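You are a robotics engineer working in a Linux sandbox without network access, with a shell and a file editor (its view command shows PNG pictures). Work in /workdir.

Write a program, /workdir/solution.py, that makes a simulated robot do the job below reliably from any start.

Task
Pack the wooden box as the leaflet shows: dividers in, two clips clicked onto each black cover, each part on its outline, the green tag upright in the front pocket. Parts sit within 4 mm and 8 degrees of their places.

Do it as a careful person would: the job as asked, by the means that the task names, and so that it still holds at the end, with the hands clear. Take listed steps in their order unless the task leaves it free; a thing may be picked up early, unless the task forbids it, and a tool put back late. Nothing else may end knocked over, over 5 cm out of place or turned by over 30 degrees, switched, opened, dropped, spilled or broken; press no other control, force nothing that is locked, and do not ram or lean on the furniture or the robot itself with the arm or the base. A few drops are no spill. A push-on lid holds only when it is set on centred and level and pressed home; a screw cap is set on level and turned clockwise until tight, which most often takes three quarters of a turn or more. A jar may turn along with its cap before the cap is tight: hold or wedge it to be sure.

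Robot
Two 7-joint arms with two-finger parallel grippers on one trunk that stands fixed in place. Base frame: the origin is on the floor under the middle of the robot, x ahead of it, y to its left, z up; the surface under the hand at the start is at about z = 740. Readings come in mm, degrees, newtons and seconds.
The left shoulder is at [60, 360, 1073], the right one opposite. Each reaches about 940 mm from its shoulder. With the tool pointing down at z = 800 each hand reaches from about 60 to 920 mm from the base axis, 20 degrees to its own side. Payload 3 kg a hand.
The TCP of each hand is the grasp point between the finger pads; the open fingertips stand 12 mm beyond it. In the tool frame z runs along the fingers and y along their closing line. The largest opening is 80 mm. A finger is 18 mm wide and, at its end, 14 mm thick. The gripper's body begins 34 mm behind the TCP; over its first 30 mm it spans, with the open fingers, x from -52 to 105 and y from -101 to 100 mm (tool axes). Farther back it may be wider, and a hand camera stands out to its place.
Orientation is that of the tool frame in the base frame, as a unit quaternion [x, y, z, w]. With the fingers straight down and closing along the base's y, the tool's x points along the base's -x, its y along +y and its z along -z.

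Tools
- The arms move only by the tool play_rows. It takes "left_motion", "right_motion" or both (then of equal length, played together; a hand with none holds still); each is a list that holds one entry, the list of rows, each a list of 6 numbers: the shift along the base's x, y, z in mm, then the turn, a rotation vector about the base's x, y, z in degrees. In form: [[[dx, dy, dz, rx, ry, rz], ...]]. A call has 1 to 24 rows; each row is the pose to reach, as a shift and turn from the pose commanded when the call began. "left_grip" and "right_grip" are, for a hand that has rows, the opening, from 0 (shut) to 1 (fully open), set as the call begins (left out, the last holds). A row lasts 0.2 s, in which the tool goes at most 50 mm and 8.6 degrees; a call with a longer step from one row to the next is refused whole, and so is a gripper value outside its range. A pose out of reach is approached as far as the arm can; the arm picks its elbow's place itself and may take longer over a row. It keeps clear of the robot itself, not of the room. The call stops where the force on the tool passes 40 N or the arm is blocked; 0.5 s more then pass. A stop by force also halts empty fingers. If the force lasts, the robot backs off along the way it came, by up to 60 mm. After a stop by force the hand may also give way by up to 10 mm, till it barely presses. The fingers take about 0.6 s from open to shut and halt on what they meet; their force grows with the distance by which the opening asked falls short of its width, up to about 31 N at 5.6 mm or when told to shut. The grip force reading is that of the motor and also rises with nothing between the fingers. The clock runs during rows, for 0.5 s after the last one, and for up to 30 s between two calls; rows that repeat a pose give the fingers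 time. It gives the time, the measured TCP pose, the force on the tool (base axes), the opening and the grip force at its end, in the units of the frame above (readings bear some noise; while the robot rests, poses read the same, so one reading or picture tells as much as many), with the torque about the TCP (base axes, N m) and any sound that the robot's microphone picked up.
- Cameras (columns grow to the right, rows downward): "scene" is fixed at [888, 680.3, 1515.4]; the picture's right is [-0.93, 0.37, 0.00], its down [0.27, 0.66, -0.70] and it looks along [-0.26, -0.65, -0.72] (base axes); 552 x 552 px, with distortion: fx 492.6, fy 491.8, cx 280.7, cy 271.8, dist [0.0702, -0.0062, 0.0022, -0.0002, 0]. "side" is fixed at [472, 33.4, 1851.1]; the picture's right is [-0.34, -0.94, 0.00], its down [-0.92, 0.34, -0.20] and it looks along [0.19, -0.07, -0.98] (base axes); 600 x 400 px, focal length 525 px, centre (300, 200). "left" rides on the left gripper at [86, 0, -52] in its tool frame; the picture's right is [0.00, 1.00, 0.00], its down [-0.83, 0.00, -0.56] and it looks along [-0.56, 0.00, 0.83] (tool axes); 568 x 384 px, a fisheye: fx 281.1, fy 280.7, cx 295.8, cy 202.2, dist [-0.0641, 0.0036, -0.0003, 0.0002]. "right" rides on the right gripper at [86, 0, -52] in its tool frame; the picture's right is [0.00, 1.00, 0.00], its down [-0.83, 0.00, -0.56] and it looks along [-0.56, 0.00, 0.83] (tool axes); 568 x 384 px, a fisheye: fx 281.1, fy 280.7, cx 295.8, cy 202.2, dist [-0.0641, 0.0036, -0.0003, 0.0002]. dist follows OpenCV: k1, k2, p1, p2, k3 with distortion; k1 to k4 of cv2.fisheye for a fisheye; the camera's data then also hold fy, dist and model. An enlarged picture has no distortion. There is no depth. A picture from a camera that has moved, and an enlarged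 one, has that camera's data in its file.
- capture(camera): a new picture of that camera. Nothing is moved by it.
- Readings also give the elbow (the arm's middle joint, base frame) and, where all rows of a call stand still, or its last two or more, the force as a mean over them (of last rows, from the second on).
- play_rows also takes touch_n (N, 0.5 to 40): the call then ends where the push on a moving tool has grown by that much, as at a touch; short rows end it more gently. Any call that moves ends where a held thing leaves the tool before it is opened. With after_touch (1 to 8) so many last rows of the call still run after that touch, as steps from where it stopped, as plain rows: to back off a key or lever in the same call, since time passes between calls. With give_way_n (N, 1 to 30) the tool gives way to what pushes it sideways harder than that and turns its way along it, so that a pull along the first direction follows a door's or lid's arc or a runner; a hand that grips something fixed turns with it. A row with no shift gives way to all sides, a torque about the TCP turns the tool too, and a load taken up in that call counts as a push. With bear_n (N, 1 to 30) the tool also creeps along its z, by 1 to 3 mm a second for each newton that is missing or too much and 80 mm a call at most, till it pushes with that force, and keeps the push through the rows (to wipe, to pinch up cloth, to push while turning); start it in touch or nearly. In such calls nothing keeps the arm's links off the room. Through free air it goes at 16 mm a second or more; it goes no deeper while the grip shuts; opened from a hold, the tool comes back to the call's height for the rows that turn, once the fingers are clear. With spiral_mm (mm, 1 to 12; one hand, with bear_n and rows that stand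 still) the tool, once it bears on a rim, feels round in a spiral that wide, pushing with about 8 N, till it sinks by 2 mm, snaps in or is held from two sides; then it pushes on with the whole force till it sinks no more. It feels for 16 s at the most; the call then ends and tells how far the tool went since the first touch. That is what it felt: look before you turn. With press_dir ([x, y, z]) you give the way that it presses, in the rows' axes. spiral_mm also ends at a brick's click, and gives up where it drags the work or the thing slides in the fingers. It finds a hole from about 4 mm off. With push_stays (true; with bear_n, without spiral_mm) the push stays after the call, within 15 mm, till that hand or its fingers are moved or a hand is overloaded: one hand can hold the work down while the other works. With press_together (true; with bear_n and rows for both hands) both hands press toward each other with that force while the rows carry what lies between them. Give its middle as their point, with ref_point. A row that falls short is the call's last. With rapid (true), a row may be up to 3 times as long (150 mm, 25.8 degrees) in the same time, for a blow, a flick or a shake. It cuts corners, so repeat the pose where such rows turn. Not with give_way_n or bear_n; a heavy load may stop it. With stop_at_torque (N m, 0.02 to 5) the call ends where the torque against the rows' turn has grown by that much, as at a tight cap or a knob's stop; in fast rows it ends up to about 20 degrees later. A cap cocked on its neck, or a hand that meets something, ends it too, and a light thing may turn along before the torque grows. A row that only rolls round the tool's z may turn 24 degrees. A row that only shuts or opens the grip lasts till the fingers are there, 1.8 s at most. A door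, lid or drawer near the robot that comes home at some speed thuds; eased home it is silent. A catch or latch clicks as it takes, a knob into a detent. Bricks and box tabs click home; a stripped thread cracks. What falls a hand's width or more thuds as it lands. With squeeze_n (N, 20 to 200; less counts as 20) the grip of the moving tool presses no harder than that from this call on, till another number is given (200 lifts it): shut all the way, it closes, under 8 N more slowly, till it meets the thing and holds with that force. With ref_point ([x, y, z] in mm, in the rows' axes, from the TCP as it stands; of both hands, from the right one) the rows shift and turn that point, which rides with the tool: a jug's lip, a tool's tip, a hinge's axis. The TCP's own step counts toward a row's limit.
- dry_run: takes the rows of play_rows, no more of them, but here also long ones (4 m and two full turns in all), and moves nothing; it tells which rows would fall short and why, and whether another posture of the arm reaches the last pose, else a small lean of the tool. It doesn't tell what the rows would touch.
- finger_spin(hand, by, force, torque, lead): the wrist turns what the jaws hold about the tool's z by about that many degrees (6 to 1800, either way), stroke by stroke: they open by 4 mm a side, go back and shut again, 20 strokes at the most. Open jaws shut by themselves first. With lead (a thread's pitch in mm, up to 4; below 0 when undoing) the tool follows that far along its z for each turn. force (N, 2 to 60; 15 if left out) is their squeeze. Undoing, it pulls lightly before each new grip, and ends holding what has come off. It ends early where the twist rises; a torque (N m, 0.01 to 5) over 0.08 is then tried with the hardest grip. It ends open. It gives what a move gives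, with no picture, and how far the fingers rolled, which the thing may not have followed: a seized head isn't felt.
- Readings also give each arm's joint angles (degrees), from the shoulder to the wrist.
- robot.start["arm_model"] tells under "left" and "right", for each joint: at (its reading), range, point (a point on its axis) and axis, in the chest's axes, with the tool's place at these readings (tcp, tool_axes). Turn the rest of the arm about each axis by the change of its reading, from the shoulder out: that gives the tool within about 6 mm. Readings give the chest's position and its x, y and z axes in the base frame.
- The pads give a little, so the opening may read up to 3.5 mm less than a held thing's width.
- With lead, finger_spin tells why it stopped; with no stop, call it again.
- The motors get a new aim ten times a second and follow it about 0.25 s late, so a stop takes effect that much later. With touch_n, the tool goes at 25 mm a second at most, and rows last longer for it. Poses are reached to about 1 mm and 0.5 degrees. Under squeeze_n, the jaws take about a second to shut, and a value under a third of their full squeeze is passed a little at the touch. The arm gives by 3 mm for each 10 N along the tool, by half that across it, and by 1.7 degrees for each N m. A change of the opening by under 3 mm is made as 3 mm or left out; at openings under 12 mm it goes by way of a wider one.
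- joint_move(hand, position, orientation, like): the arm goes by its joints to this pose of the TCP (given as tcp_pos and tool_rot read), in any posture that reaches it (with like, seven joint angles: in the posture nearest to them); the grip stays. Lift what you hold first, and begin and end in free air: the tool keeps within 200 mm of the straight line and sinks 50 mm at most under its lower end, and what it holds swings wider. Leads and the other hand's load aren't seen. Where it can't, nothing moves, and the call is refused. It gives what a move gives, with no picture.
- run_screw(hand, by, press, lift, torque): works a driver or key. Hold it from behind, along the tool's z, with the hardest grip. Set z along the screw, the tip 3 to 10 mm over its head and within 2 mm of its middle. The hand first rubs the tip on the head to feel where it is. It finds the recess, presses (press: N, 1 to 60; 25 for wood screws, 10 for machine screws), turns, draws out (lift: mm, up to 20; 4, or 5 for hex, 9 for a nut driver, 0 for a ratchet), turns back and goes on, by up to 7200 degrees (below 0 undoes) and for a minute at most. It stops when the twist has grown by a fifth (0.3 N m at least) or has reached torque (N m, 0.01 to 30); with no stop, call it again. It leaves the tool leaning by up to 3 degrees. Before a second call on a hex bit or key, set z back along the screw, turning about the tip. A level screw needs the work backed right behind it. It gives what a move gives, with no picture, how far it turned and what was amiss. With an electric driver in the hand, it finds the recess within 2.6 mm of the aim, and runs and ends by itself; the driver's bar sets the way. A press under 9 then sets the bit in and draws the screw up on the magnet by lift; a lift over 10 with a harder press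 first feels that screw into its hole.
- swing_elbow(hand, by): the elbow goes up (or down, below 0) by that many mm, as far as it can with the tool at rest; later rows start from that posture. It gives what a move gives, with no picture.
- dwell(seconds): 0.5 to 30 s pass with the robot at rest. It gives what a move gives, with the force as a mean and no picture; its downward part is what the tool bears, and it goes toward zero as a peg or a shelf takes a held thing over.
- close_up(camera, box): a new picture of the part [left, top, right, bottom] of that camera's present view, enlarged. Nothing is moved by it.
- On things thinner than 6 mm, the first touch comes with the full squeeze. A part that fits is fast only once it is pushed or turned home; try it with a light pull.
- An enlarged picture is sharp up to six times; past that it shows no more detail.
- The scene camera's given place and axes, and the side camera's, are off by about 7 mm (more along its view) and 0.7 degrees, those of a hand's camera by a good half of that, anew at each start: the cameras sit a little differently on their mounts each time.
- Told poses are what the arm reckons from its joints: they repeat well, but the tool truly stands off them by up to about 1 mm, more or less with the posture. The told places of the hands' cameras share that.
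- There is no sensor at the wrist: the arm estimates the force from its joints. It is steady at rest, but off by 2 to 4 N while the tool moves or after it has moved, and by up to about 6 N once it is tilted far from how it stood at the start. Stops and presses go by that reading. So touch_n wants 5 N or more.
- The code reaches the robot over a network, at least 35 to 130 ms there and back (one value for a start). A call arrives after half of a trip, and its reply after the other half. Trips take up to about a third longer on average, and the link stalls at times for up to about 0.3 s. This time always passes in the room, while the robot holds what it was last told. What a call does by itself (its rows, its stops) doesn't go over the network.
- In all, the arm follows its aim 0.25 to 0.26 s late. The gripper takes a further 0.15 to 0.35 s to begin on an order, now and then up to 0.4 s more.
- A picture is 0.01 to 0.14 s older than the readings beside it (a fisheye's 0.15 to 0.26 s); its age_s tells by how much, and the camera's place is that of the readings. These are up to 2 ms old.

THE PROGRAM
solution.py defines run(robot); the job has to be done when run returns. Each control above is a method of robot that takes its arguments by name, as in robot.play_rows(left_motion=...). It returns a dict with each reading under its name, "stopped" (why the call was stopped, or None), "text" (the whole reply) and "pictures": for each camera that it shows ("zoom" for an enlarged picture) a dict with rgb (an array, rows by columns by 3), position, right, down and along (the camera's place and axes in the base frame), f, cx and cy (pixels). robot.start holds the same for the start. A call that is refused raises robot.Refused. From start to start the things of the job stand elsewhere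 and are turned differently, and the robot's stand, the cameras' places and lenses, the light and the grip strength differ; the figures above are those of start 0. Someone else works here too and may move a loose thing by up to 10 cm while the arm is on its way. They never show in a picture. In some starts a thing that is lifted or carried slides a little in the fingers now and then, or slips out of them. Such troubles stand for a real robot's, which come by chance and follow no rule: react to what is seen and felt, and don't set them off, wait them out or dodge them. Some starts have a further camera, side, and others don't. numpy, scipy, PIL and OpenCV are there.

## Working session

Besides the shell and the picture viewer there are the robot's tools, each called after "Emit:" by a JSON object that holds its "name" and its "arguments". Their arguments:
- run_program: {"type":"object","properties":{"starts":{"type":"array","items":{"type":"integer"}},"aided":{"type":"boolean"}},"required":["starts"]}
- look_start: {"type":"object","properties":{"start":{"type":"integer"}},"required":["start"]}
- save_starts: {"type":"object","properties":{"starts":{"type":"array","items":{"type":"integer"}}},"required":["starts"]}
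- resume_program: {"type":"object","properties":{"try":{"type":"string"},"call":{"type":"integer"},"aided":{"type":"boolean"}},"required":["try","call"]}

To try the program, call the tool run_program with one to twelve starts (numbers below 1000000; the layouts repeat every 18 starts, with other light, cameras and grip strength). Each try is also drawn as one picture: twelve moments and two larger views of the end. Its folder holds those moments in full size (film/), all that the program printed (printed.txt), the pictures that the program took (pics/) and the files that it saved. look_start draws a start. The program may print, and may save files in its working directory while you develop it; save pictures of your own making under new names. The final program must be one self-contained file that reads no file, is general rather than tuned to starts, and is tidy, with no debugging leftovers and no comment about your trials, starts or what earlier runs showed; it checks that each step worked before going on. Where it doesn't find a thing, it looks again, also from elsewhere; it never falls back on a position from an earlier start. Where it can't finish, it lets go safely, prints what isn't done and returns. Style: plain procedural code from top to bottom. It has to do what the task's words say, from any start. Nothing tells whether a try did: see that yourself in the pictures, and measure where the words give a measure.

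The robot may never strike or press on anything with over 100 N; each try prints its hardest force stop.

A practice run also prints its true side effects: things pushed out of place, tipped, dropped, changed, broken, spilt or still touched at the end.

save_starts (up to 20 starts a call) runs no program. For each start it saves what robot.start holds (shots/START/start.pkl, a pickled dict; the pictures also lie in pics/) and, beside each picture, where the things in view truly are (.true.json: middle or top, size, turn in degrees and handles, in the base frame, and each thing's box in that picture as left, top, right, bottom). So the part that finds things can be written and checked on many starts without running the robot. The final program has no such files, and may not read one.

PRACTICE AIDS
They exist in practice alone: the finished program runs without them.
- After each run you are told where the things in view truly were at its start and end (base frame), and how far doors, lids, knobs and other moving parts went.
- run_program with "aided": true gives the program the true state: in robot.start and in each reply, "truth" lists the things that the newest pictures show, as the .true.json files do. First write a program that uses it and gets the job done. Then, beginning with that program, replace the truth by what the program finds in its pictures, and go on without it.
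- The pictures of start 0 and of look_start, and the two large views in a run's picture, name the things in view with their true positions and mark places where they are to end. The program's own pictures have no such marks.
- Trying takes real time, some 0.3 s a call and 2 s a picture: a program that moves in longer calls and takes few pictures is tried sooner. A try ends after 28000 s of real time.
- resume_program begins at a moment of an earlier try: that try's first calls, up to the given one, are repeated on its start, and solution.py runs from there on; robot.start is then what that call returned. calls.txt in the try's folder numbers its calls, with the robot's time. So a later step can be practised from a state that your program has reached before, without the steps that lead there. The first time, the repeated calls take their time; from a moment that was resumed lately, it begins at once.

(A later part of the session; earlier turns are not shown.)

```bash
cd /workdir && cat src/50_plan.py
```

```text
# ------------------------------------------------------------------ choosing how to hold a thing

def grip(tips, yaw, before, after, span, lean=0, sway=0, cost=0, hold=0, rest=UPRIGHT, slack=0):
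    """A way to hold a thing that rests as `rest`.

    It has the fingertips in the thing's frame, the tool's yaw, the openings before and after, the width
    that is held, and by how much the tool may lean about the closing line and sway across it."""
    return dict(tips=np.array(tips, float), yaw=yaw, before=before, after=after, span=span, lean=lean, sway=sway, cost=cost,
                hold=hold, rest=rest, slack=slack)


def flat_grips(places):
    return [grip((x, -0.5, 23), yaw, 58, 56, 46, rest=FLAT, cost=abs(x) / 10) for x in places for yaw in (0, 180)]


def sideways_grips(thickness):
    return [grip((-8, y, thickness / 2), yaw, 32, 28, thickness, rest=SIDEWAYS, slack=1, cost=10 - abs(y) / 4) for y in (-34, 0, 34) for yaw in (-90, 90)]


def scooping_grips():
    """Grips on a lying clip from every side, also off its middle, for where there is little room."""
    return [grip(np.array([4, 0, 12]) + lying(CLIP_SIDE)[:3, :3].T @ placed(pose_at([0, 0, 0], yaw), [off, 0, 0]), yaw, 31, 30, 19, 0 if off or yaw % 18 else 24,
                 rest=CLIP_SIDE, slack=5, cost=20 + 3 * abs(off)) for yaw in range(0, 360, 6) for off in (0, -3, 3)]


GRIPS = {
    "long": [grip((0, 0, 32), 0, 30, 20, 4, 16, 40)] + flat_grips((-133, -108, -82, -30, 30, 82, 108, 133)),
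    "short": [grip((-30, 0, 32), 0, 30, 20, 4, 16, 40), grip((30, 0, 32), 0, 30, 20, 4, 16, 40, cost=8)] + flat_grips((-100, -76, -52, 0, 52, 76, 100)),
    "tag": [grip((0, 0, 49), 90, 76, 72, 60, 24, slack=-1), grip((0, 0, 46), 0, 26, 20, 4, 24, 30, cost=25)]
           + [grip((0, -0.5, 14), yaw, 74, 70, 60, rest=FLAT, slack=-1) for yaw in (-90, 90)]
           + [grip((0, -0.5, 32), yaw, 76, 74, 64, rest=FLAT, slack=-1, cost=10) for yaw in (0, 180)]
           + [grip(tips, yaw, 26, 20, 4, rest=rest) for tips, rest in (((-17, 0, 22), SIDEWAYS), ((0, 0, 13), UPTURNED)) for yaw in (0, 180)],
    "cover": [grip((0, 0, 7), 90, 0, 0, 11.5, 8, 13, hold=20), grip((0, 0, 4), 90, 58, 54, 42, 38, 13, cost=20)] + sideways_grips(14),
    "cup": [grip((0, 0, 19.5), 90, 60, 46.5, 42, 38, 13), grip((0, 0, 22), 90, 0, 0, 8, 8, 13, hold=17, cost=45)]
           + [grip((0, 45, 18), yaw, 18, 14, 3.5, 38, 13, cost=40) for yaw in (0, 180)]
           + [grip((-4, y, 15), yaw, 46, 42, 30, 16, rest=CUP_SIDE, cost=10 - abs(y) / 4) for y in (-32, 0, 32) for yaw in (-90, 90)]
           + [grip((0, y, 14), 90, 60, 52, 39, rest=UPTURNED, slack=2) for y in (-25, 25)],
    "bezel": [grip((0, 0, 7), 0, 22, 14, 7.5, 16, 13), grip((0, 0, 4), 90, 60, 56, 43, 38, 13, cost=20)] + sideways_grips(17),
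    "clip": [grip((0, 0, 9.5), 0, 28, 17, 12, 24)]
            + [grip((5.5, 0, -1), yaw, 32, 28, 18, rest=CLIP_SIDE, slack=1) for yaw in (0, 180)]
            + [grip((0, 0, 4), 0, 28, 24, 16, rest=UPTURNED)] + scooping_grips(),
}


def tool_on(way, pitch, roll=0):
    """The tool's pose in the frame of the thing that it holds."""
    lie = lying(way["rest"])[:3, :3]
    axes = lie.T @ tool_at([0, 0, 0], way["yaw"], pitch, roll)[:3, :3]
    return framed(way["tips"] + lie[2] * (5 + 6 * abs(np.sin(np.radians(pitch)))) - 7 * axes[:, 2], axes)


def twins(kind, pose):
    """The poses in which a thing looks and fits the same."""
    return [pose @ pose_at([0, 0, 0], yaw) for yaw in np.arange(0, 360, 6 if kind == "clip" else 180)]


BODY = np.vstack([lattice((-24, -101, -35.5), (24, 101, -35.5), 6), lattice((-32, -101, -50), (32, 101, -50), 12),
                  lattice((-52, -28, -46), (-30, 28, -46), 7), lattice((70, -20, -42), (105, 20, -42), 7),
                  lattice((-55, -55, -110), (110, 55, -110), 22), lattice((-65, -65, -190), (65, 65, -190), 26)])


@functools.lru_cache
def finger_points(opening):
    profile = [(0, 12), (4, 12), (8, 12), (11, 12), (14.5, 12), (14.5, 3), (14.5, -6), (17.5, -10.5), (20.5, -15), (23.5, -19.5),
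               (26.5, -24), (32, -29), (38, -33)]
    return np.array([(x, side * (opening / 2 + y), z) for y, z in profile for x in (-9, -4.5, 0, 4.5, 9) for side in (-1, 1)])


def block_of(kind, pose):
    """An upright block round a thing: its frame, half sizes and top."""
    frame, points = level_frame(kind, pose), placed(pose, np.vstack(pieces_of(kind)))
    return frame, np.abs(within(frame, points)[:, :2]).max(0), points[:, 2].max()


def blocks_at(pose, parts):
    """Upright blocks for parts, each a middle, half sizes and a top in the frame `pose`."""
    return [(pose @ pose_at([*middle, 0]), np.array(half, float), pose[2, 3] + top) for middle, half, top in parts]


def box_walls():
    (inner_x, inner_y), (outer_x, outer_y) = BOX_INNER, BOX_OUTER
    parts = [(POCKET[:2], (34, 6), 33)]
    for side in (-1, 1):
        parts += [((side * (inner_x + outer_x) / 2, 0), ((outer_x - inner_x) / 2, outer_y), RIM),
                  ((0, side * (inner_y + outer_y) / 2), (outer_x, (outer_y - inner_y) / 2), RIM),
                  ((side * (outer_x + 6), 0), (7, 65), RIM - 8)]
    return blocks_at(S["box"], parts)


def obstacles(but=None):
    """Upright blocks for the box, the holders and every thing except one."""
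    if S["box"] is None:
        return []
    blocks = box_walls() + blocks_at(S["box"], [((0, 0), BOX_OUTER, 0)])
    for slot, half in zip(S["rack"], (21, 30, 30)):
        cheeks = [((x, side * (half + 3) / 2), (9, (half - 3) / 2), RACK_BAR_TOP) for x in RACK_BARS for side in (-1, 1)]
        blocks += blocks_at(slot, [((0, 0), (90, half), 0)] + cheeks)
    for slot in S["stand"]:
        blocks += blocks_at(slot, [((0, 0), (34, 21), 0)] + [((0, y), (34, 4.5), RACK_BAR_TOP) for y in (-7.5, 7.5)])
    return blocks + [block_of(thing["kind"], thing["pose"]) for thing in S["things"] if but is None or (thing is not but and thing["on"] is not but)]


def gap_to(points, blocks):
    """The least distance from points to the blocks."""
    gap = np.inf
    for pose, half, top in blocks:
        near = points[points[:, 2] < top + 30]
        if len(near):
            local = np.abs((near[:, :2] - pose[:2, 3]) @ pose[:2, :2]) - half
            gap = min(gap, np.maximum(local.max(1), near[:, 2] - top).min())
    return gap


def depth_in(kind, pose, blocks):
    """How far a thing at this pose stands clear of the table and the blocks; below 0 it would be in them."""
    points = placed(pose, np.vstack(pieces_of(kind)))
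    return min(gap_to(points, blocks), points[:, 2].min() - TABLE)


def height_over(points, blocks, margin):
    """How far points could sink before one meets the table or a block that is wider by `margin`."""
    heights = [points[covers(pose, half + margin, points), 2].min(initial=np.inf) - top for pose, half, top in blocks]
    return min([points[:, 2].min() - TABLE] + heights)


def room_gap(points):
    return (points[:, 2] - TABLE - height_at(S["room"], points)).min()


def strain(hand, tool, opening, blocks, own):
    """How awkward a tool pose is; infinite if it is out of reach or the hand would touch something."""
    reach, twist = reach_left(hand, tool), abs(angles(hand, tool)[0] - easy_yaw(hand, tool[:3, 3]))
    inward = 410 - np.linalg.norm((placed(tool, [0, 0, -207]) - S["shoulder"][hand])[:2])
    if reach < 3 or twist > 140 or inward > 90:
        return np.inf
    body, fingers = placed(tool, BODY), placed(tool, finger_points(opening))
    gap = min(gap_to(fingers, blocks), 25)
    if gap >= 1:
        gap = min(gap, gap_to(body, blocks + [own]), room_gap(body) - 3)
    return np.inf if gap < 1 or room_gap(fingers) < 0.5 else 40 / gap + 80 / reach + max(0, twist - 90) / 5 + max(0, inward) / 4


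def as_resting(kind, pose, rest):
    """Those twins of a pose that come nearest to this way of resting."""
    poses = twins(kind, pose)
    tilts = [tilt_of(twin @ lying(rest).T) for twin in poses]
    return [twin for twin, tilt in zip(poses, tilts) if tilt < min(tilts) + 0.01 and tilt < 85]


def easiest(hand, poses, way, pitch, opening, blocks, own, rolls=(0,)):
    """The least awkward tool pose that holds a thing resting at one of `poses` in this way: cost, thing's pose, roll."""
    best = (np.inf, None, 0)
    for roll in rolls if poses else ():
        on = tool_on(way, pitch, roll)
        for twin in poses:
            lean = 180 - tilt_of(twin @ on)
            cost = 1.5 * abs(roll) + max(0, lean - np.hypot(pitch, roll)) / 2
            if cost < best[0] and lean < 45:
                best = min(best, (cost + strain(hand, twin @ on, opening, blocks, own), twin, roll), key=lambda option: option[0])
    return best


def holds_at(kind, pose, blocks, picking):
    """For each hand, grip and pitch that works at a pose, the easiest tool pose there."""
    found, trapped = {}, kind in PLATES and tilt_of(pose) > 70 and depth_in(kind, raised(pose, 4), blocks) < -2.5
    own, poses = block_of(kind, pose), {rest: as_resting(kind, pose, rest) for rest in {way["rest"] for way in GRIPS[kind]}}
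    for hand in () if trapped else SIDE:
        for k, way in enumerate(GRIPS[kind]):
            rolls = [r for r in (0, -5, 5, -9, 9, -13, 13, -20, 20, -30, 30, -40, 40) if abs(r) <= way["sway"] * picking]
            for pitch in (p for p in (0, -8, 8, -16, 16, -24, 24, -31, 31, -38, 38) if abs(p) <= way["lean"]):
                option = easiest(hand, poses[way["rest"]], way, pitch, way["before" if picking else "after"], blocks, own, rolls)
                if np.isfinite(option[0]):
                    found[hand, k, pitch] = option
    return found


def base_cost(kind, key):
    return GRIPS[kind][key[1]]["cost"] + abs(key[2]) * (3 if kind == "clip" else 1)


def ranked(kind, holds):
    return sorted(holds, key=lambda key: base_cost(kind, key) + holds[key][0])


def resting_places(thing, rest, blocks):
    """Poses at which a thing can be set down for a new grip, the nearest to it and the box first."""
    kind, lie, middle = thing["kind"], resting(thing["kind"], rest), S["box"][1, 3]
    in_holder = kind in PLATES and rest == UPRIGHT
    if in_holder:
        spots = [slot for slot in S["rack"] if not any(covers(slot, np.array([150, 10]), other["pose"][:3, 3])
                                                       for other in S["things"] if other is not thing and other["step"] is None)]
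        if kind == "tag":
            spots = [slot @ pose_at([x, 0, 0]) for slot in spots for x in RACK_BARS] + S["stand"]
    else:
        yaws = range(0, 360, 30) if rest != UPRIGHT else [0] if kind == "clip" else range(0, 180, 30)
        spots = [pose_at([x, y, TABLE], yaw) @ lie for x, y in grid((360, middle - 400), (720, middle + 420), 40).reshape(-1, 2) for yaw in yaws]
    half = np.maximum(np.abs(placed(lie, corners_of(kind))[:, :2]).max(0) + 22, 60)
    around = within(lie, lattice((*-half, 5), (*half, 5), 10))
    for spot in sorted(spots, key=lambda spot: np.linalg.norm((spot - thing["pose"])[:2, 3]) + np.linalg.norm((spot - S["box"])[:2, 3])):
        points = placed(spot, around)
        if in_holder or (points[:, 0].min() > WORK_LOW[0] and room_gap(points) > 0 and gap_to(points, blocks) > 0):
            yield spot


def first_resting_place(thing, keys, onward, blocks):
    """The nearest resting place that one of the holds `keys` gets to and one of `onward`, if any, takes it from."""
    kind = thing["kind"]

    def works(key, spot, opening):
        way = GRIPS[kind][key[1]]
        cost, twin, _ = easiest(key[0], as_resting(kind, spot, way["rest"]), way, key[2], way[opening], blocks, block_of(kind, spot))
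        return twin if cost < 18 else None

    for spot in resting_places(thing, GRIPS[kind][keys[0][1]]["rest"], blocks):
        if not onward or any(works(key, spot, "before") is not None for key in onward):
            for key in keys:
                twin = works(key, spot, "after")
                if twin is not None:
                    return key, twin
    return None


def leaning_in(hand, lean):
    """The tool's poses at the meeting place as it leans toward the other hand with its camera outward or behind."""
    return tool_at(MEETING, -90 * SIDE[hand], lean), tool_at(MEETING, 0, 0, -SIDE[hand] * lean)


def meetings(kind, key):
    """The upright holds in which the other hand can take over a thing held as `key`, each with the poses of both tools."""
    hand, way, found = OTHER[key[0]], GRIPS[kind][key[1]], []
    giving, poses = finger_points(way["after"]), twins(kind, np.linalg.inv(tool_on(way, 0)))
    takers = [(k, other) for k, other in enumerate(GRIPS[kind]) if other["rest"] == UPRIGHT and way["slack"] < 3]
    for (k, other), pitch, twin in itertools.product(takers, (0, 16), poses):
        relative = twin @ tool_on(other, pitch)
        lean, taking = tilt_of(relative) / 2, placed(relative, finger_points(other["before"]))
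        for giver, taker in itertools.product(leaning_in(key[0], lean), leaning_in(hand, lean)):
            if np.allclose((giver @ relative)[:3, :3], taker[:3, :3], atol=0.03):
                giver = shifted(giver, -giver[:3, :3] @ relative[:3, 3] / 2)
                gap = min(cdist(np.vstack([BODY, giving]), placed(relative, BODY)).min(), cdist(BODY, taking).min())
                if gap > 14 and cdist(giving, taking).min() > 3.5:
                    found.append((other["cost"] + 2 * pitch - gap, (hand, k, pitch), giver, giver @ relative))
    return [meeting[1:] for meeting in sorted(found, key=lambda meeting: meeting[0])]


def plan_righting(thing, picks, blocks):
    """For a thing that lies: a handover that stands it up or else a place to lay it down where one can begin."""
    kind, keys = thing["kind"], ranked(thing["kind"], picks)
    rest, ends, handovers = GRIPS[kind][keys[0][1]]["rest"], {}, {}
    for key in ((hand, k, 0) for hand in SIDE for k, way in enumerate(GRIPS[kind]) if way["rest"] == rest):
        for meeting in meetings(kind, key):
            if meeting[0] not in ends:
                ends[meeting[0]] = first_resting_place(thing, [meeting[0]], None, blocks)
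            if ends[meeting[0]]:
                handovers.setdefault(key, dict(key=key, end=ends[meeting[0]][1], meeting=meeting, onward=60))
    ready = [handovers[key] for key in keys if key in handovers]
    relay = not ready and handovers and first_resting_place(thing, keys[:3], list(handovers), blocks)
    return [dict(key=relay[0], end=relay[1], onward=120)] if relay else ready[:1]


def plan(things, goal):
    """Choose a thing and how to carry it: straight to the goal, or else to a place where it can be taken anew."""
    kind, jobs = things[0]["kind"], []
    for thing in things:
        blocks = obstacles(but=thing)
        picks, puts = holds_at(kind, thing["pose"], blocks, True), holds_at(kind, goal, blocks, False)
        standing = {key: pick for key, pick in picks.items() if GRIPS[kind][key[1]]["rest"] == UPRIGHT}
        options = [dict(key=key, end=puts[key][1], direct=True, onward=puts[key][0]) for key in standing if key in puts]
        if standing and puts and min((base_cost(kind, key) + picks[key][0] + puts[key][0] for key in picks if key in puts), default=np.inf) > 70:
            onward = ranked(kind, puts)[:3]
            relay = first_resting_place(thing, ranked(kind, standing)[:3], onward, blocks)
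            if relay:
                options.append(dict(key=relay[0], end=relay[1], onward=40 + base_cost(kind, onward[0]) + puts[onward[0]][0]))
        if len(picks) > len(standing):
            options += plan_righting(thing, {key: pick for key, pick in picks.items() if key not in standing}, blocks)
        for option in options:
            key, (cost, start, roll) = option["key"], picks[option["key"]]
            jobs.append(dict(option, cost=base_cost(kind, key) + cost + option["onward"], thing=thing, hand=key[0], way=GRIPS[kind][key[1]],
                             pitch=key[2], start=start, roll=roll))
    return min(jobs, key=lambda job: job["cost"], default=None)


def plan_drag(thing):
    """For a thing that no grip gets at: the hand, the tool pose that presses on it and the shift that frees it."""
    kind, pose, blocks = thing["kind"], thing["pose"], obstacles(but=thing)
    if holds_at(kind, pose, blocks, True):
        return None
    own = frame, half, top = block_of(kind, pose)
    reach, presses, drags = np.maximum(half - 12, 5), [], []
    yaws = np.r_[np.arange(0, 360, 15), yaw_of(S["box"]) - yaw_of(frame) + np.arange(0, 360, 90)]
    for x, y in lattice((*-reach, 0), (*reach, 0), reach.max() / 2)[:, :2]:
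        for hand, yaw, pitch in itertools.product(SIDE, yaws, (0, -15, 15, -30)):
            tool = frame @ tool_on(grip((x, y, top - frame[2, 3]), yaw, 0, 0, 0), pitch)
            presses.append((strain(hand, tool, 0, blocks, own) + abs(pitch) / 2 + 8 * np.hypot(*(x, y) / half), hand, tool))
    presses = sorted((press for press in presses if np.isfinite(press[0])), key=lambda press: press[0])[:60]
    room, step = min(depth_in(kind, raised(pose, 2), blocks), 0) - 1.5, max(6, SIZE[kind].max() / 16)
    for yaw in np.r_[yaw_of(S["box"]) + np.arange(0, 360, 22.5), yaw_of(frame) + np.arange(0, 360, 90)]:
        left = presses
        for length in step * np.arange(1, 21):
            shift = length * pose_at([0, 0, 0], yaw)[:3, 0]
            left = [press for press in left if np.isfinite(strain(press[1], shifted(press[2], shift), 0, blocks, own))]
            if not left or depth_in(kind, shifted(pose, shift + [0, 0, 2]), blocks) < room:
                break
            holds = holds_at(kind, shifted(pose, shift), blocks, True)
            drags += [(base_cost(kind, key) + 3 * hold[0] + left[0][0] + 2 * length / step, *left[0][1:], shift) for key, hold in holds.items()]
            if any(hold[0] < 6 for hold in holds.values()):
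                break
    return min(drags, key=lambda drag: drag[0])[1:] if drags else None
```

```bash
cd /workdir && cat src/60_do.py src/70_run.py
```

```text
# ------------------------------------------------------------------ getting about

def load_points(hand):
    """Points of the hand and of what it holds, in the tool's frame."""
    points, load = [BODY, finger_points(width(hand))], load_of(hand)
    if load:
        corners = corners_of(load["thing"]["kind"])
        points.append(placed(load["pose"], lattice(corners.min(0), corners.max(0), 8)))
    return np.vstack(points)


def clear_height(hand, poses, margin=12.0):
    """By how much the poses have to be raised for the hand and its load to pass over everything."""
    points = np.vstack([placed(pose, load_points(hand)) for pose in poses])
    return max(0.0, margin - room_gap(points), margin - height_over(points, obstacles(but=S["load"] and S["load"]["thing"]), margin))


def travel(hand, pose):
    """Go to a pose: up as far as needed, across and down."""
    start = S["aim"][hand]
    level = max(start[2, 3], pose[2, 3])
    ends = [raised(end, level - end[2, 3]) for end in (start, pose)]
    lift = clear_height(hand, between(hand, *ends, 12) + ends)
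    ends = [in_reach(hand, raised(end, lift)) for end in ends]
    poses = []
    for a, b, step in zip([start] + ends, ends + [pose], (20, 35, 20)):
        if np.abs(change_of(a, b)).max() > 0.01:
            poses += [in_reach(hand, on_the_way) for on_the_way in between(hand, a, b, step)]
    return play(hand, poses + [pose])


def rest_pose(hand):
    return tool_at([470, SIDE[hand] * 440, TABLE + 300], 0, -10)


def straighten(hand):
    """Give an arm its first posture back if its elbow has wandered round."""
    if abs(S["read"][hand + "_joint angles"][2]) < 45 or S["load"]:
        return
    pose = shifted(rest_pose(hand), [50, -SIDE[hand] * 120, 0])
    travel(hand, in_reach(hand, raised(S["aim"][hand], (pose - S["aim"][hand])[2, 3])))
    note("straighten", hand, S["read"][hand + "_joint angles"])
    with contextlib.suppress(S["robot"].Refused):
        S["read"] = S["robot"].joint_move(hand=hand, position=pose[:3, 3].tolist(), like=S["posture"][hand],
                                          orientation=Rotation.from_matrix(pose[:3, :3]).as_quat().tolist())
        S["aim"][hand] = tool_pose(hand)
    note("straightened", hand, S["read"][hand + "_joint angles"], S["read"]["stopped"])


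def use(hand):
    """Get the other hand out of the way and this one ready."""
    other = OTHER[hand]
    straighten(other)
    if np.abs(change_of(S["aim"][other], rest_pose(other))).max() > 5:
        travel(other, rest_pose(other))
    straighten(hand)


def look_past(hand, at=None, span=None):
    """A picture in which what the hand holds counts as being in the way."""
    view, load = look(hand, at, span), load_of(hand)
    if load:
        corners = placed(load["pose"], corners_of(load["thing"]["kind"]))
        view["blocks"].append((corners.min(0) - 2, corners.max(0) + 2))
    return view


def look_from(hand, pose):
    travel(hand, in_reach(hand, pose))
    return look_past(hand)


def look_round(hand, p):
    """Pictures of the table round a point."""
    yaw = bearing(hand, p)
    return [look_from(hand, tool_at(placed(pose_at([p[0], p[1], TABLE], yaw), spot), yaw, pitch))
            for spot, pitch in (((-60, 70, 250), -15), ((-60, -70, 250), -15), ((70, 0, 250), -5))]


# ------------------------------------------------------------------ surveying the table

def sweep(shift):
    """Pictures of the whole table from both hands."""
    views = []
    for hand in SIDE:
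        use(hand)
        set_grip(hand, 80)
        spots = [(560, y, 300, -20) for y in (460, 290, 120)] + [(740, y, 260, 0) for y in (120, 290, 460)]
        views += [look_from(hand, tool_at([x + shift, SIDE[hand] * (y - shift), TABLE + z], 0, pitch)) for x, y, z, pitch in spots]
    return views


def box_views(hand, turns):
    """Enlarged pictures of the box from above, with the hand turned by each of `turns`."""
    middle, views = S["box"][:3, 3], []
    for by, height in turns:
        travel(hand, in_reach(hand, tool_at(middle + [0, 0, height], bearing(hand, middle) + by, -8)))
        views.append(view_of(hand, S["robot"].close_up(camera=hand, box=[126, 10, 466, 350])["pictures"]["zoom"]))
    return views


def learn_box(views):
    """Find the box, seat both hand cameras by its outlines and read which way round it stands."""
    S["box"] = rough_box(views, (300, -650), (1000, 650))
    for hand in ("right", "left"):
        use(hand)
        close = box_views(hand, [(0, 200), (-SIDE[hand] * 90, 170), (-SIDE[hand] * 45, 140), (SIDE[hand] * 45, 170)])
        if not calibrate(close + best_views([view for view in views if view["hand"] == hand], S["box"][:3, 3], 2)):
            S["box"] = None
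            return False
        note("calibrated", hand, change_of(S["told mount"][hand], S["mount"][hand]), S["box"][:3, 3], yaw_of(S["box"]))
    S["box"] = max((S["box"], S["box"] @ pose_at([0, 0, 0], 180)), key=lambda box: label_match(box, close))
    return True


def new_thing(kind, pose):
    """A loose thing: `step` is the one it is packed by, `on` the cover it is clicked onto, `sure` whether it was seen from all round."""
    return dict(kind=kind, pose=pose, step=None, on=None, sure=False)


def missing(kind):
    return COUNT[kind] - sum(thing["kind"] == kind for thing in S["things"])


def list_things(views):
    """List anew the loose things that the views show standing on the table or in the box."""
    S["things"] = packed(*COUNT)
    box, middle = (S["box"], np.array(BOX_OUTER) + 3), S["box"][:2, 3]
    for kind, inside in itertools.product(COUNT, (False, True)):
        if not missing(kind) or (inside and kind in PLATES):
            continue
        taken = [(thing["pose"], SIZE[thing["kind"]][:2] / 2 + (14 if thing["kind"] in PLATES and thing["step"] is None else 3)) for thing in S["things"]]
        if inside:
            found = [pose for pose in find(kind, views, middle - 190, middle + 190, TABLE + FLOOR, taken) if covers(*box, pose[:3, 3])]
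        else:
            found = find(kind, views, WORK_LOW, WORK_HIGH, TABLE + (RACK_FOOT if kind in PLATES else 0), taken + [box])
        for pose in found:
            if missing(kind) and not any(covers(other, half + SIZE[kind].min() / 2, pose[:3, 3]) for other, half in taken):
                S["things"].append(new_thing(kind, pose))
                taken.append((pose, SIZE[kind][:2] / 2 + 3))
    note("things", [(t["kind"], *np.rint([*t["pose"][:2, 3], yaw_of(t["pose"])]).astype(int).tolist()) for t in S["things"] if t["step"] is None])


def move_box(box):
    for thing in packed(*COUNT):
        thing["pose"] = box @ np.linalg.inv(S["box"]) @ thing["pose"]
    S["box"] = box


def fit_box(views, start, mm):
    """Correct the box's pose, which is within about `mm` of `start`; False if the views don't show it there."""
    box, quality, shown = align("box", start, views, [mm, mm, 0, 0, 0, mm / 4])
    note("box", change_of(S["box"], box)[[0, 1, 5]], quality, shown, pic=(views[-1], "box", box))
    if quality > 0.5 and shown > 0.1:
        move_box(box)
    return quality > 0.5 and shown > 0.1


def follow_box(views):
    """Find the box again where it may have been moved to."""
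    if fit_box(views, S["box"], 3.0):
        return True
    rough = rough_box(views, S["box"][:2, 3] - 330, S["box"][:2, 3] + 330)
    move_box(min(twins("box", rough), key=lambda box: abs(wrap(yaw_of(box) - yaw_of(S["box"])))))
    return fit_box(views, S["box"], 7.0) and fit_box(views, S["box"], 2.0)


def close_views(kind, p):
    """Enlarged pictures of a place from all round."""
    hand, views = nearer_hand(p), []
    use(hand)
    set_grip(hand, 80)
    for turn in (-115, -40, 40, 115):
        yaw = easy_yaw(hand, p) + turn
        spot = placed(pose_at([*p[:2], TABLE], yaw), [35, 0, 120 + SIZE[kind].max() / 3])
        travel(hand, in_reach(hand, tool_at(spot, yaw)))
        views.append(look(hand, p, 1.3 * SIZE[kind].max() + 50))
    return views


def search(thing, views, low, high):
    """Look closely at the likeliest places at which the views show a thing; True if it is found at one."""
    kind, places, best, found = thing["kind"], [], 0.42, None
    for _, rough in find_anyhow(thing, views, np.array(low), np.array(high)):
        p = middle_of(kind, rough)
        if best < 0.7 and len(places) < 3 and all(np.linalg.norm(p[:2] - other) > 25 for other in places):
            places.append(p[:2])
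            close = close_views(kind, p)
            for score, pose in find_anyhow(thing, close, p[:2] - 20, p[:2] + 20):
                if score > best:
                    best, found = score, pose
                    note("FOUND", kind, score, middle_of(kind, found), tilt_of(found), pic=(marked(kind, close[1]), kind, found))
    if found is not None:
        place(thing, found)
        thing["sure"] = True
    return found is not None


def survey():
    """Look over the table, from other places too if need be, till the box and all things are found."""
    for shift in (0, 45, -35):
        views = sweep(shift)
        S["grey"] = {hand: table_grey([view for view in views if view["hand"] == hand]) for hand in SIDE}
        if not (learn_box(views) if S["box"] is None else follow_box(best_views(views, S["box"][:3, 3] + [0, 0, RIM], 3))):
            continue
        S["room"] = map_room(views)
        list_things(views)
        if not packed(*COUNT):
            S["rack"] = max(S["rack"], [thing["pose"] for thing in S["things"] if thing["kind"] in DIVIDERS], key=len)
            S["stand"] = S["stand"] or [thing["pose"] for thing in S["things"] if thing["kind"] == "tag"]
        for kind in COUNT:
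            for _ in range(missing(kind)):
                thing = new_thing(kind, S["box"])
                if search(thing, views, WORK_LOW, WORK_HIGH):
                    S["things"].append(thing)
        if not any(map(missing, COUNT)):
            return
    if S["box"] is None:
        raise Stuck("the box was not found")


def look_again(hand, thing):
    """Look for a thing that isn't where it should be: near there first, then everywhere."""
    thing["step"], p = None, middle_of(thing["kind"], thing["pose"])
    use(hand)
    set_grip(hand, 80)
    views = look_round(hand, p)
    fit_box(views, S["box"], 3.0)
    if not search(thing, views, p[:2] - 190, p[:2] + 190):
        survey()


# ------------------------------------------------------------------ measuring from close by

def spread_for(kind, mm):
    return [mm, mm, 0, 0, 0, 0 if kind == "clip" else 50 * mm / SIZE[kind].max()]


def measure(hand, kind, pose, mm=3.0):
    """The pose of a thing that stands about at `pose`, from where the hand is; None if it isn't there."""
    view = look_past(hand, placed(pose, [0, 0, SIZE[kind][2] / 2]), 1.5 * SIZE[kind].max() + 25)
    found, quality, shown = align(kind, pose, [view], spread_for(kind, mm))
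    good = shown > 0.3 and (quality > 0.75 or (quality > (0.45 if kind in PLATES else 0.33) and right_colour(kind, found, [view])))
    note("measure", kind, change_of(pose, found)[[0, 1, 5]], quality, shown, good, pic=(view, kind, found))
    return found if good else None


def track_box(hand):
    """Correct the box's pose by a picture from where the hand is; False if the hand had to go and look for it."""
    if fit_box([look_past(hand)], S["box"], 2.0):
        return True
    if not follow_box(look_round(hand, S["box"][:3, 3])) and not follow_box(look_round(hand, S["box"][:3, 3] + [50, 0, 0])):
        raise Stuck("the box was not found again")
    return False


def in_hand(hand, roll):
    """Look whether the held thing has tipped or slid in the fingers. A divider shows only its edge there."""
    load = S["load"]
    kind = load["thing"]["kind"]
    if kind in DIVIDERS or load["way"]["rest"] != UPRIGHT:
        return
    view = look(hand, placed(tool_pose(hand) @ load["pose"], [0, 0, SIZE[kind][2] / 2]), 1.5 * SIZE[kind].max() + 25)
    expected, tip = view["tool"] @ load["pose"], 0.7 + abs(roll) / 2
    spreads = ([0.8, 0.7, 0.5, 0.5, 0, 0], [0.8, 0.7, 4, 0.5, 0, 0]) if kind == "clip" else ([0.1, 0.7, 0.1, tip, 0.1, 0.7], [1.5, 0.7, 5, tip, 4, 0.7])
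    still, slid = (align(kind, expected, [view], spread, view["tool"]) for spread in spreads)
    moved = np.linalg.norm(placed(slid[0], corners_of(kind)) - placed(still[0], corners_of(kind)), axis=1).max()
    pose, quality, _ = slid if slid[1] > max(0.5, still[1] + 0.1) and moved > 3.2 else still
    note("in hand", kind, change_of(load["pose"], np.linalg.inv(view["tool"]) @ pose), still[1], slid[1], moved, pic=(view, kind, pose))
    if quality > 0.4:
        load["pose"] = np.linalg.inv(view["tool"]) @ pose


def place(thing, pose):
    """Note a thing's new pose, and that of the clips on it."""
    for clip in S["things"]:
        if clip["on"] is thing:
            clip["pose"] = pose @ np.linalg.inv(thing["pose"]) @ clip["pose"]
    thing["pose"] = pose


# ------------------------------------------------------------------ taking and putting

def view_point(hand, kind, pose, on):
    """The tool pose from which a thing is measured for the grip `on`: for a plate, one that faces it."""
    if kind not in PLATES or abs(on[1, 1]) < 0.5 or tilt_of(pose) > 45:
        return raised(pose @ on, 60)
    above = placed(pose, [0, 0, SIZE[kind][2] + 30 + 0.38 * SIZE[kind][0]])
    middle = easy_yaw(hand, above)
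    return tool_at(above, middle + wrap(yaw_of(pose) + 90 - middle, 180))


def load_up(thing, key):
    """Count a thing as carried in the hold `key`."""
    way = GRIPS[thing["kind"]][key[1]]
    S["load"] = dict(thing=thing, key=key, hand=key[0], way=way, pose=np.linalg.inv(tool_on(way, key[2])))
    thing.update(step=None, on=None)


def unload():
    """Count the carried thing as lying where the hand has it."""
    load, S["load"] = S["load"], None
    place(load["thing"], tool_pose(load["hand"]) @ load["pose"])


def locate(job, on):
    """Go over a thing and, if it stands level, measure it from there; its pose, or None if it isn't there."""
    hand, thing = job["hand"], job["thing"]
    kind, pose, sure = thing["kind"], job["start"], thing["sure"]
    thing["sure"] = False
    for _ in range(3):
        travel(hand, in_reach(hand, view_point(hand, kind, pose, on)))
        found = measure(hand, kind, pose, 8.0 if kind in PLATES else 3.0) if tilt_of(pose) < 4 else None
        if found is None:
            return pose if sure else None
        moved, pose = np.linalg.norm((found - pose)[:3, 3]), found
        if moved < 2.5:
            break
    for slots in (S["rack"], S["stand"]) if kind in PLATES and not sure else ():
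        slots[:] = [pose if np.linalg.norm((slot - pose)[:3, 3] * [1, 1, 10]) < 15 else slot for slot in slots]
    return pose


def take(job):
    """Look at the thing, grip it and lift it; False if it wasn't there or the grip failed."""
    hand, way, thing = job["hand"], job["way"], job["thing"]
    kind, on = thing["kind"], tool_on(way, job["pitch"], job["roll"])
< truncated lines 329-343 >
... over)
    short = lower(hand, shifted(pose @ on, -deeper * up)) - deeper
    if short < 2.5:
        set_grip(hand, way["hold"])
    note("take", kind, hand, short, width(hand), push(hand))
    if short >= 2.5 or not holding(hand, way):
        set_grip(hand, way["before"])
        move(hand, in_reach(hand, shifted(S["aim"][hand], 60 * up)), step=10)
        return False
    load_up(thing, job["key"])
    move(hand, raised(S["aim"][hand], 25 if kind in PLATES else 12), step=5)
    return True


def drag(thing, hand, tool, shift):
    """Press on a thing with shut fingers and slide it along."""
    note("== drag", thing["kind"], hand, angles(hand, tool), tool[:3, 3], shift)
    use(hand)
    set_grip(hand, 0)
    travel(hand, raised(tool, 25))
    settle(hand, raised(tool, 15))
    depth = placed(tool, finger_points(0))[:, 2].min() - TABLE
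    felt = lower(hand, raised(tool, -depth), 1.5) - depth
    note("felt", felt, depth, push(hand))
    if 1 - depth < felt < 4.5:
        move(hand, shifted(S["aim"][hand], shift), step=5, bear_n=5)
        place(thing, shifted(thing["pose"], shift))
    move(hand, in_reach(hand, raised(tool_pose(hand), 50)), step=8)


def lean_in(hand, tool):
    """Bring a hand upright to its own side of a meeting and lean it from there into the pose."""
    travel(hand, tool_at([tool[0, 3], SIDE[hand] * 230, MEETING[2]], angles(hand, tool)[0]))
    move(hand, tool, step=20, rest=1)
    settle(hand, tool)


def hand_over(job):
    """Pass the held thing to the other hand; False if that didn't get hold of it."""
    giver, (key, giving, taking) = job["hand"], job["meeting"]
    hand, way = key[0], GRIPS[job["thing"]["kind"]][key[1]]
    lean_in(giver, giving)
    set_grip(hand, way["before"])
    lean_in(hand, taking @ pose_at([0, 0, -45]))
    lower(hand, taking)
    set_grip(hand, way["hold"])
    note("handover", change_of(tool_pose(hand), taking), width(hand), S["read"][hand + "_contact_force"])
    taken = holding(hand, way)
    if taken:
        load_up(job["thing"], key)
    free, opening = (giver, job["way"]["after"]) if taken else (hand, way["before"])
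    set_grip(free, opening)
    move(free, S["aim"][free] @ pose_at([0, 0, -60]), step=6)
    use(OTHER[free])
    return taken


def let_go(hand):
    """Open the grip and draw the hand straight up."""
    opening = S["load"]["way"]["after"]
    unload()
    set_grip(hand, opening)
    move(hand, raised(S["aim"][hand], 22), step=5)
    move(hand, in_reach(hand, raised(S["aim"][hand], 45)), step=15, rest=1)


def tool_for(pose):
    """The tool pose that brings the carried thing to `pose`."""
    return pose @ np.linalg.inv(S["load"]["pose"])


def next_offset(step):
    """A small shift for this attempt at a step: none at first, then to each side in turn."""
    S["attempts"][step] += 1
    return pose_at([*RETRIES[(S["attempts"][step] - 1) % len(RETRIES)], 0])


def press_clip(hand, seated):
    """Push the held clip down into its socket, keeping it on the socket's axis, till it clicks."""
    S["heard"], idle = "", push(hand)
    for _ in range(26):
        miss, force = (seated - tool_pose(hand))[:3, 3], push(hand) - idle
        note(" press", miss, force, S["heard"])
        if "snap" in S["heard"] or force > 30 or (force > 9 and miss[2] < -3.2) or miss[2] > 5:
            break
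        move(hand, shifted(S["aim"][hand], [*(0.6 * miss[:2]), -0.9]))
    note("pressed", miss, force, S["heard"])
    for _ in range(8):
        if push(hand) - idle > 3:
            move(hand, shifted(S["aim"][hand], [*(0.6 * (seated - tool_pose(hand))[:2, 3]), 1.2]))
    return "snap" in S["heard"]


def cover_under(step):
    return min(packed("cover"), key=lambda cover: np.linalg.norm((cover["pose"] - S["box"] @ seat_of(step))[:3, 3]))


def goal_of(step):
    """Where a step's thing has to go now: for a clip, the socket of the cover as that lies."""
    goal = S["box"] @ seat_of(step)
    if STEPS[step][0] != "clip":
        return goal
    sockets = [cover_under(step)["pose"] @ pose_at([0, y, SOCKET_FLOOR]) for y in SOCKETS]
    return min(sockets, key=lambda socket: np.linalg.norm((socket - goal)[:3, 3]))


def find_socket(hand, step):
    """The middle of a socket's floor, measured past the clip in the hand; None if it isn't seen."""
    cover = cover_under(step)
    found = measure(hand, "cover", cover["pose"], 2.0)
    if found is None:
        return None
    place(cover, found)
    socket = raised(goal_of(step), -SOCKET_FLOOR)
    view = look_past(hand, placed(socket, [0, 0, SOCKET_TOP]), 45)
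    found, quality, shown = align("socket", socket, [view], [0.8, 0.8, 0, 0, 0, 0])
    note("socket", change_of(socket, found)[:2], quality, shown, pic=(view, "socket", found))
    return placed(found if quality > 0.4 else socket, [0, 0, SOCKET_FLOOR])


def put_clip(job):
    """Click the held clip into its socket; False if it is still in the hand."""
    hand, step, yaw = job["hand"], job["step"], yaw_of(job["end"])
    for attempt in range(3):
        over = tool_for(pose_at(goal_of(step)[:3, 3] + [0, 0, RIM + 15], yaw))
        travel(hand, in_reach(hand, shifted(over, placed(pose_at([0, 0, 0], yaw), [45, 0, 10 * attempt]))))
        in_hand(hand, 0)
        socket = find_socket(hand, step) if track_box(hand) else None
        if socket is None:
            continue
        seated = tool_for(pose_at(socket, yaw) @ next_offset(step))
        if move(hand, raised(seated, RIM), rest=1) and lower(hand, raised(seated, 6.5), 3.0) < 2:
            settle(hand, raised(seated, 6.0))
            if press_clip(hand, seated):
                let_go(hand)
                job["thing"].update(on=cover_under(step), pose=goal_of(step))
                S["clicked"].add(step)
                return True
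        move(hand, raised(seated, RIM), step=6)
    return False


def set_down(hand, end):
    """Lower the held thing till it stands at `end`, feeling for the slot with the tag; gives how far above that it stopped."""
    kind, short = S["load"]["thing"]["kind"], 0
    past = -0.3 if kind in PLATES else 0.3
    for aside in (0, 1.5, -1.5, 3, -3) if kind == "tag" and tilt_of(end) < 4 else (0,):
        tool = tool_for(end @ pose_at([0, aside, 0]))
        if aside:
            move(hand, raised(S["aim"][hand], 6), step=6)
            move(hand, raised(tool, short + 5), step=3, rest=1)
        short = lower(hand, raised(tool, 3)) + 3
        if short < 4.5:
            short = lower(hand, raised(tool, -past), 1.0) - past
        note("put", kind, hand, short, push(hand), aside)
        if short < 4.5:
            break
    return short


def put_in_box(job):
    """Set the held thing on its place in the box; False if it is still in the hand."""
    hand, kind = job["hand"], job["thing"]["kind"]
    seat, near = np.linalg.inv(S["box"]) @ job["end"], np.linalg.norm((job["end"] - job["start"])[:3, 3]) < 12
    above = RIM + 15 - seat[2, 3]
    for attempt in range(3):
        height = 12
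        if attempt or not near:
            travel(hand, in_reach(hand, raised(tool_for(S["box"] @ seat), above)))
            in_hand(hand, job["roll"])
            height = above - 9
            if not track_box(hand):
                continue
        end = S["box"] @ seat @ next_offset(job["step"])
        move(hand, raised(tool_for(end), height), step=10, rest=1)
        settle(hand, raised(tool_for(end), height))
        if set_down(hand, end) < (14 if kind in DIVIDERS else 2.8):
            let_go(hand)
            place(job["thing"], end)
            return True
        move(hand, in_reach(hand, raised(tool_for(end), above + 30)), step=6)
        if kind in DIVIDERS:
            break
    return False


def put_aside(end, roll):
    """Set the held thing down at a resting place."""
    hand, thing = S["load"]["hand"], S["load"]["thing"]
    travel(hand, in_reach(hand, raised(tool_for(end), 60 if thing["kind"] in PLATES else 35)))
    in_hand(hand, roll)
    move(hand, raised(tool_for(end), 28), step=5, rest=1)
    settle(hand, raised(tool_for(end), 28))
    short = set_down(hand, end)
    let_go(hand)
    place(thing, end)
    return short < 4.5


def press_home(job):
    """Press on a divider with shut fingers; True if its top is felt where that of a seated one is."""
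    hand, tips = job["hand"], job["way"]["tips"]
    top = raised(job["thing"]["pose"] @ tool_on(job["way"], job["pitch"]), SIZE["long"][2] - tips[2])
    set_grip(hand, 0)
    travel(hand, raised(top, 30))
    felt = lower(hand, raised(top, -5), 1.5) - 5
    note("felt", felt, push(hand))
    move(hand, raised(top, 40), step=8)
    return abs(felt) < 2.5


def in_place(kind, pose, step):
    """Whether a thing at this pose sits well at a step's place; a clip must also have clicked there."""
    off = np.linalg.inv(goal_of(step)) @ pose
    note("CHECK", kind, off[:3, 3], wrap(yaw_of(off), 180))
    near = np.linalg.norm(off[:2, 3]) < dict(clip=6, tag=4).get(kind, 2.6) and abs(off[2, 3]) < 3 and tilt_of(off) < 8
    return near and (step in S["clicked"] if kind == "clip" else abs(wrap(yaw_of(off), 180)) < 4)


def check(hand, thing):
    """Look whether a packed thing sits at its place in the box; if not, it counts as loose again."""
    kind, yaw = thing["kind"], angles(hand, S["aim"][hand])[0]
    use(hand)
    set_grip(hand, 80)
    for turn, ahead, height in ((0, 35, 150), (0, 0, 130), (40, 20, 170)):
        yaw -= turn * np.sign(yaw - easy_yaw(hand, thing["pose"][:3, 3]))
        over = placed(pose_at(goal_of(thing["step"])[:3, 3] * [1, 1, 0], yaw), [ahead, 0, TABLE + height])
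        travel(hand, in_reach(hand, tool_at(over, yaw)))
        found = measure(hand, kind, thing["pose"]) if track_box(hand) else None
        if found is not None:
            place(thing, found)
            if not in_place(kind, found, thing["step"]):
                thing.update(step=None, sure=True)
            return
    look_again(hand, thing)


def put_anywhere(roll):
    """Set the held thing down at the nearest resting place, or else where it was taken."""
    thing = S["load"]["thing"]
    rest = first_resting_place(thing, [S["load"]["key"]], None, obstacles(but=thing))
    return put_aside(rest[1] if rest else thing["pose"], roll)


def carry(job):
    """Bring the thing just taken to the end of its way and check it there; False if it has to be looked for."""
    hand, thing, step = job["hand"], job["thing"], job["step"]
    kind, upright = thing["kind"], job["way"]["rest"] == UPRIGHT
    if "meeting" in job:
        return put_aside(job["end"], 0) if hand_over(job) else put_anywhere(0) and upright
    if "direct" not in job:
        return put_aside(job["end"], job["roll"]) and upright
    if not (put_clip(job) if kind == "clip" else put_in_box(job)):
        return put_anywhere(job["roll"])
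    thing["step"] = step
    if kind in DIVIDERS:
        return press_home(job)
    check(hand, thing)
    if kind == "clip" and thing["step"] is not None and len(packed("clip")) % 2 == 0:
        check(hand, thing["on"])
    return True


def attempt(job):
    """Take a thing and carry it, and look for it if that goes wrong."""
    hand, thing = job["hand"], job["thing"]
    note("== job", thing["kind"], hand, job["key"][1], job["pitch"], job["roll"], job["start"][:2, 3], job["end"][:2, 3], "direct" in job, "meeting" in job, job["cost"])
    try:
        if take(job) and carry(job):
            return
    except Lost:
        hand = S["load"]["hand"]
        unload()
        note("LOST", thing["kind"], thing["pose"][:3, 3])
        move(hand, in_reach(hand, raised(S["aim"][hand], 50)), step=10)
        if thing["kind"] in DIVIDERS and "direct" in job and np.linalg.norm((thing["pose"] - job["end"])[:2, 3]) < 5:
            place(thing, job["end"])
            if press_home(job):
                thing["step"] = job["step"]
                return
    look_again(hand, thing)


def pack(step):
    """Try once to bring a thing one stage nearer to its place for this step, first one that is in the way there; False if there is no way."""
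    kind, goal = STEPS[step][0], goal_of(step)
    loose = [thing for thing in S["things"] if thing["kind"] == kind and thing["step"] is None]
    there = [thing for thing in loose if np.linalg.norm((thing["pose"] - goal)[:3, 3]) < 45]
    boxed = [thing for thing in loose if covers(S["box"], np.array(BOX_OUTER), middle_of(kind, thing["pose"]))]
    for thing in there:
        if thing["sure"] and kind not in DIVIDERS and in_place(kind, thing["pose"], step):
            thing.update(step=step, sure=False, on=cover_under(step) if kind == "clip" else None)
            return True
    for things in (there, boxed, loose):
        job = plan(things, goal) if things else None
        if job:
            attempt(dict(job, step=step))
            return True
        for thing in things:
            way = plan_drag(thing)
            if way:
                drag(thing, *way)
                look_again(way[0], thing)
                return True
    return False


# ------------------------------------------------------------------ the job

def begin(robot):
    start = robot.start
    S.clear()
    S.update(robot=robot, read=start, heard="", box=None, things=[], rack=[], stand=[], load=None,
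             attempts=[0] * len(STEPS), clicked=set(), room=np.zeros(grid(MAP_LOW, MAP_HIGH, MAP_PITCH).shape[:2]))
    S["aim"] = {hand: tool_pose(hand) for hand in SIDE}
    S["shoulder"] = {hand: np.array(start["arm_model"][hand]["point"][0]) + start["chest position"] for hand in SIDE}
    S["posture"] = {hand: start[hand + "_joint angles"] for hand in SIDE}
    S["lens"] = {hand: start["pictures"][hand] for hand in SIDE}
    S["told mount"] = {hand: np.linalg.inv(tool_pose(hand)) @ told_camera(S["lens"][hand]) for hand in SIDE}
    S["mount"] = dict(S["told mount"])


def work():
    """Do the steps in their order, and at the end look once more at the parts on their outlines."""
    survey()
    blocked = []
    for _ in range(50):
        step = steps_left()[0]
        if not pack(step):
            if blocked.count(step) == 2:
                raise Stuck("no way was found to bring a " + STEPS[step][0])
            blocked.append(step)
            survey()
        for thing in [] if steps_left() else packed(*COLUMN):
            check(nearer_hand(S["box"][:3, 3]), thing)
        if not steps_left():
            return
    raise Stuck("too many attempts have failed")


def clear_away():
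    """Set down what is still held and take both hands away from the box."""
    if S["load"]:
        try:
            put_anywhere(0)
        except Lost:
            unload()
    for hand in SIDE:
        use(hand)


def run(robot):
    begin(robot)
    for stage in (work, clear_away):
        try:
            stage()
        except (Stuck, robot.Refused) as reason:
            print("Stopped:", reason)
    print("Not packed: " + ", ".join(STEPS[step][0] for step in steps_left()) if steps_left() else "The box is packed.")
```

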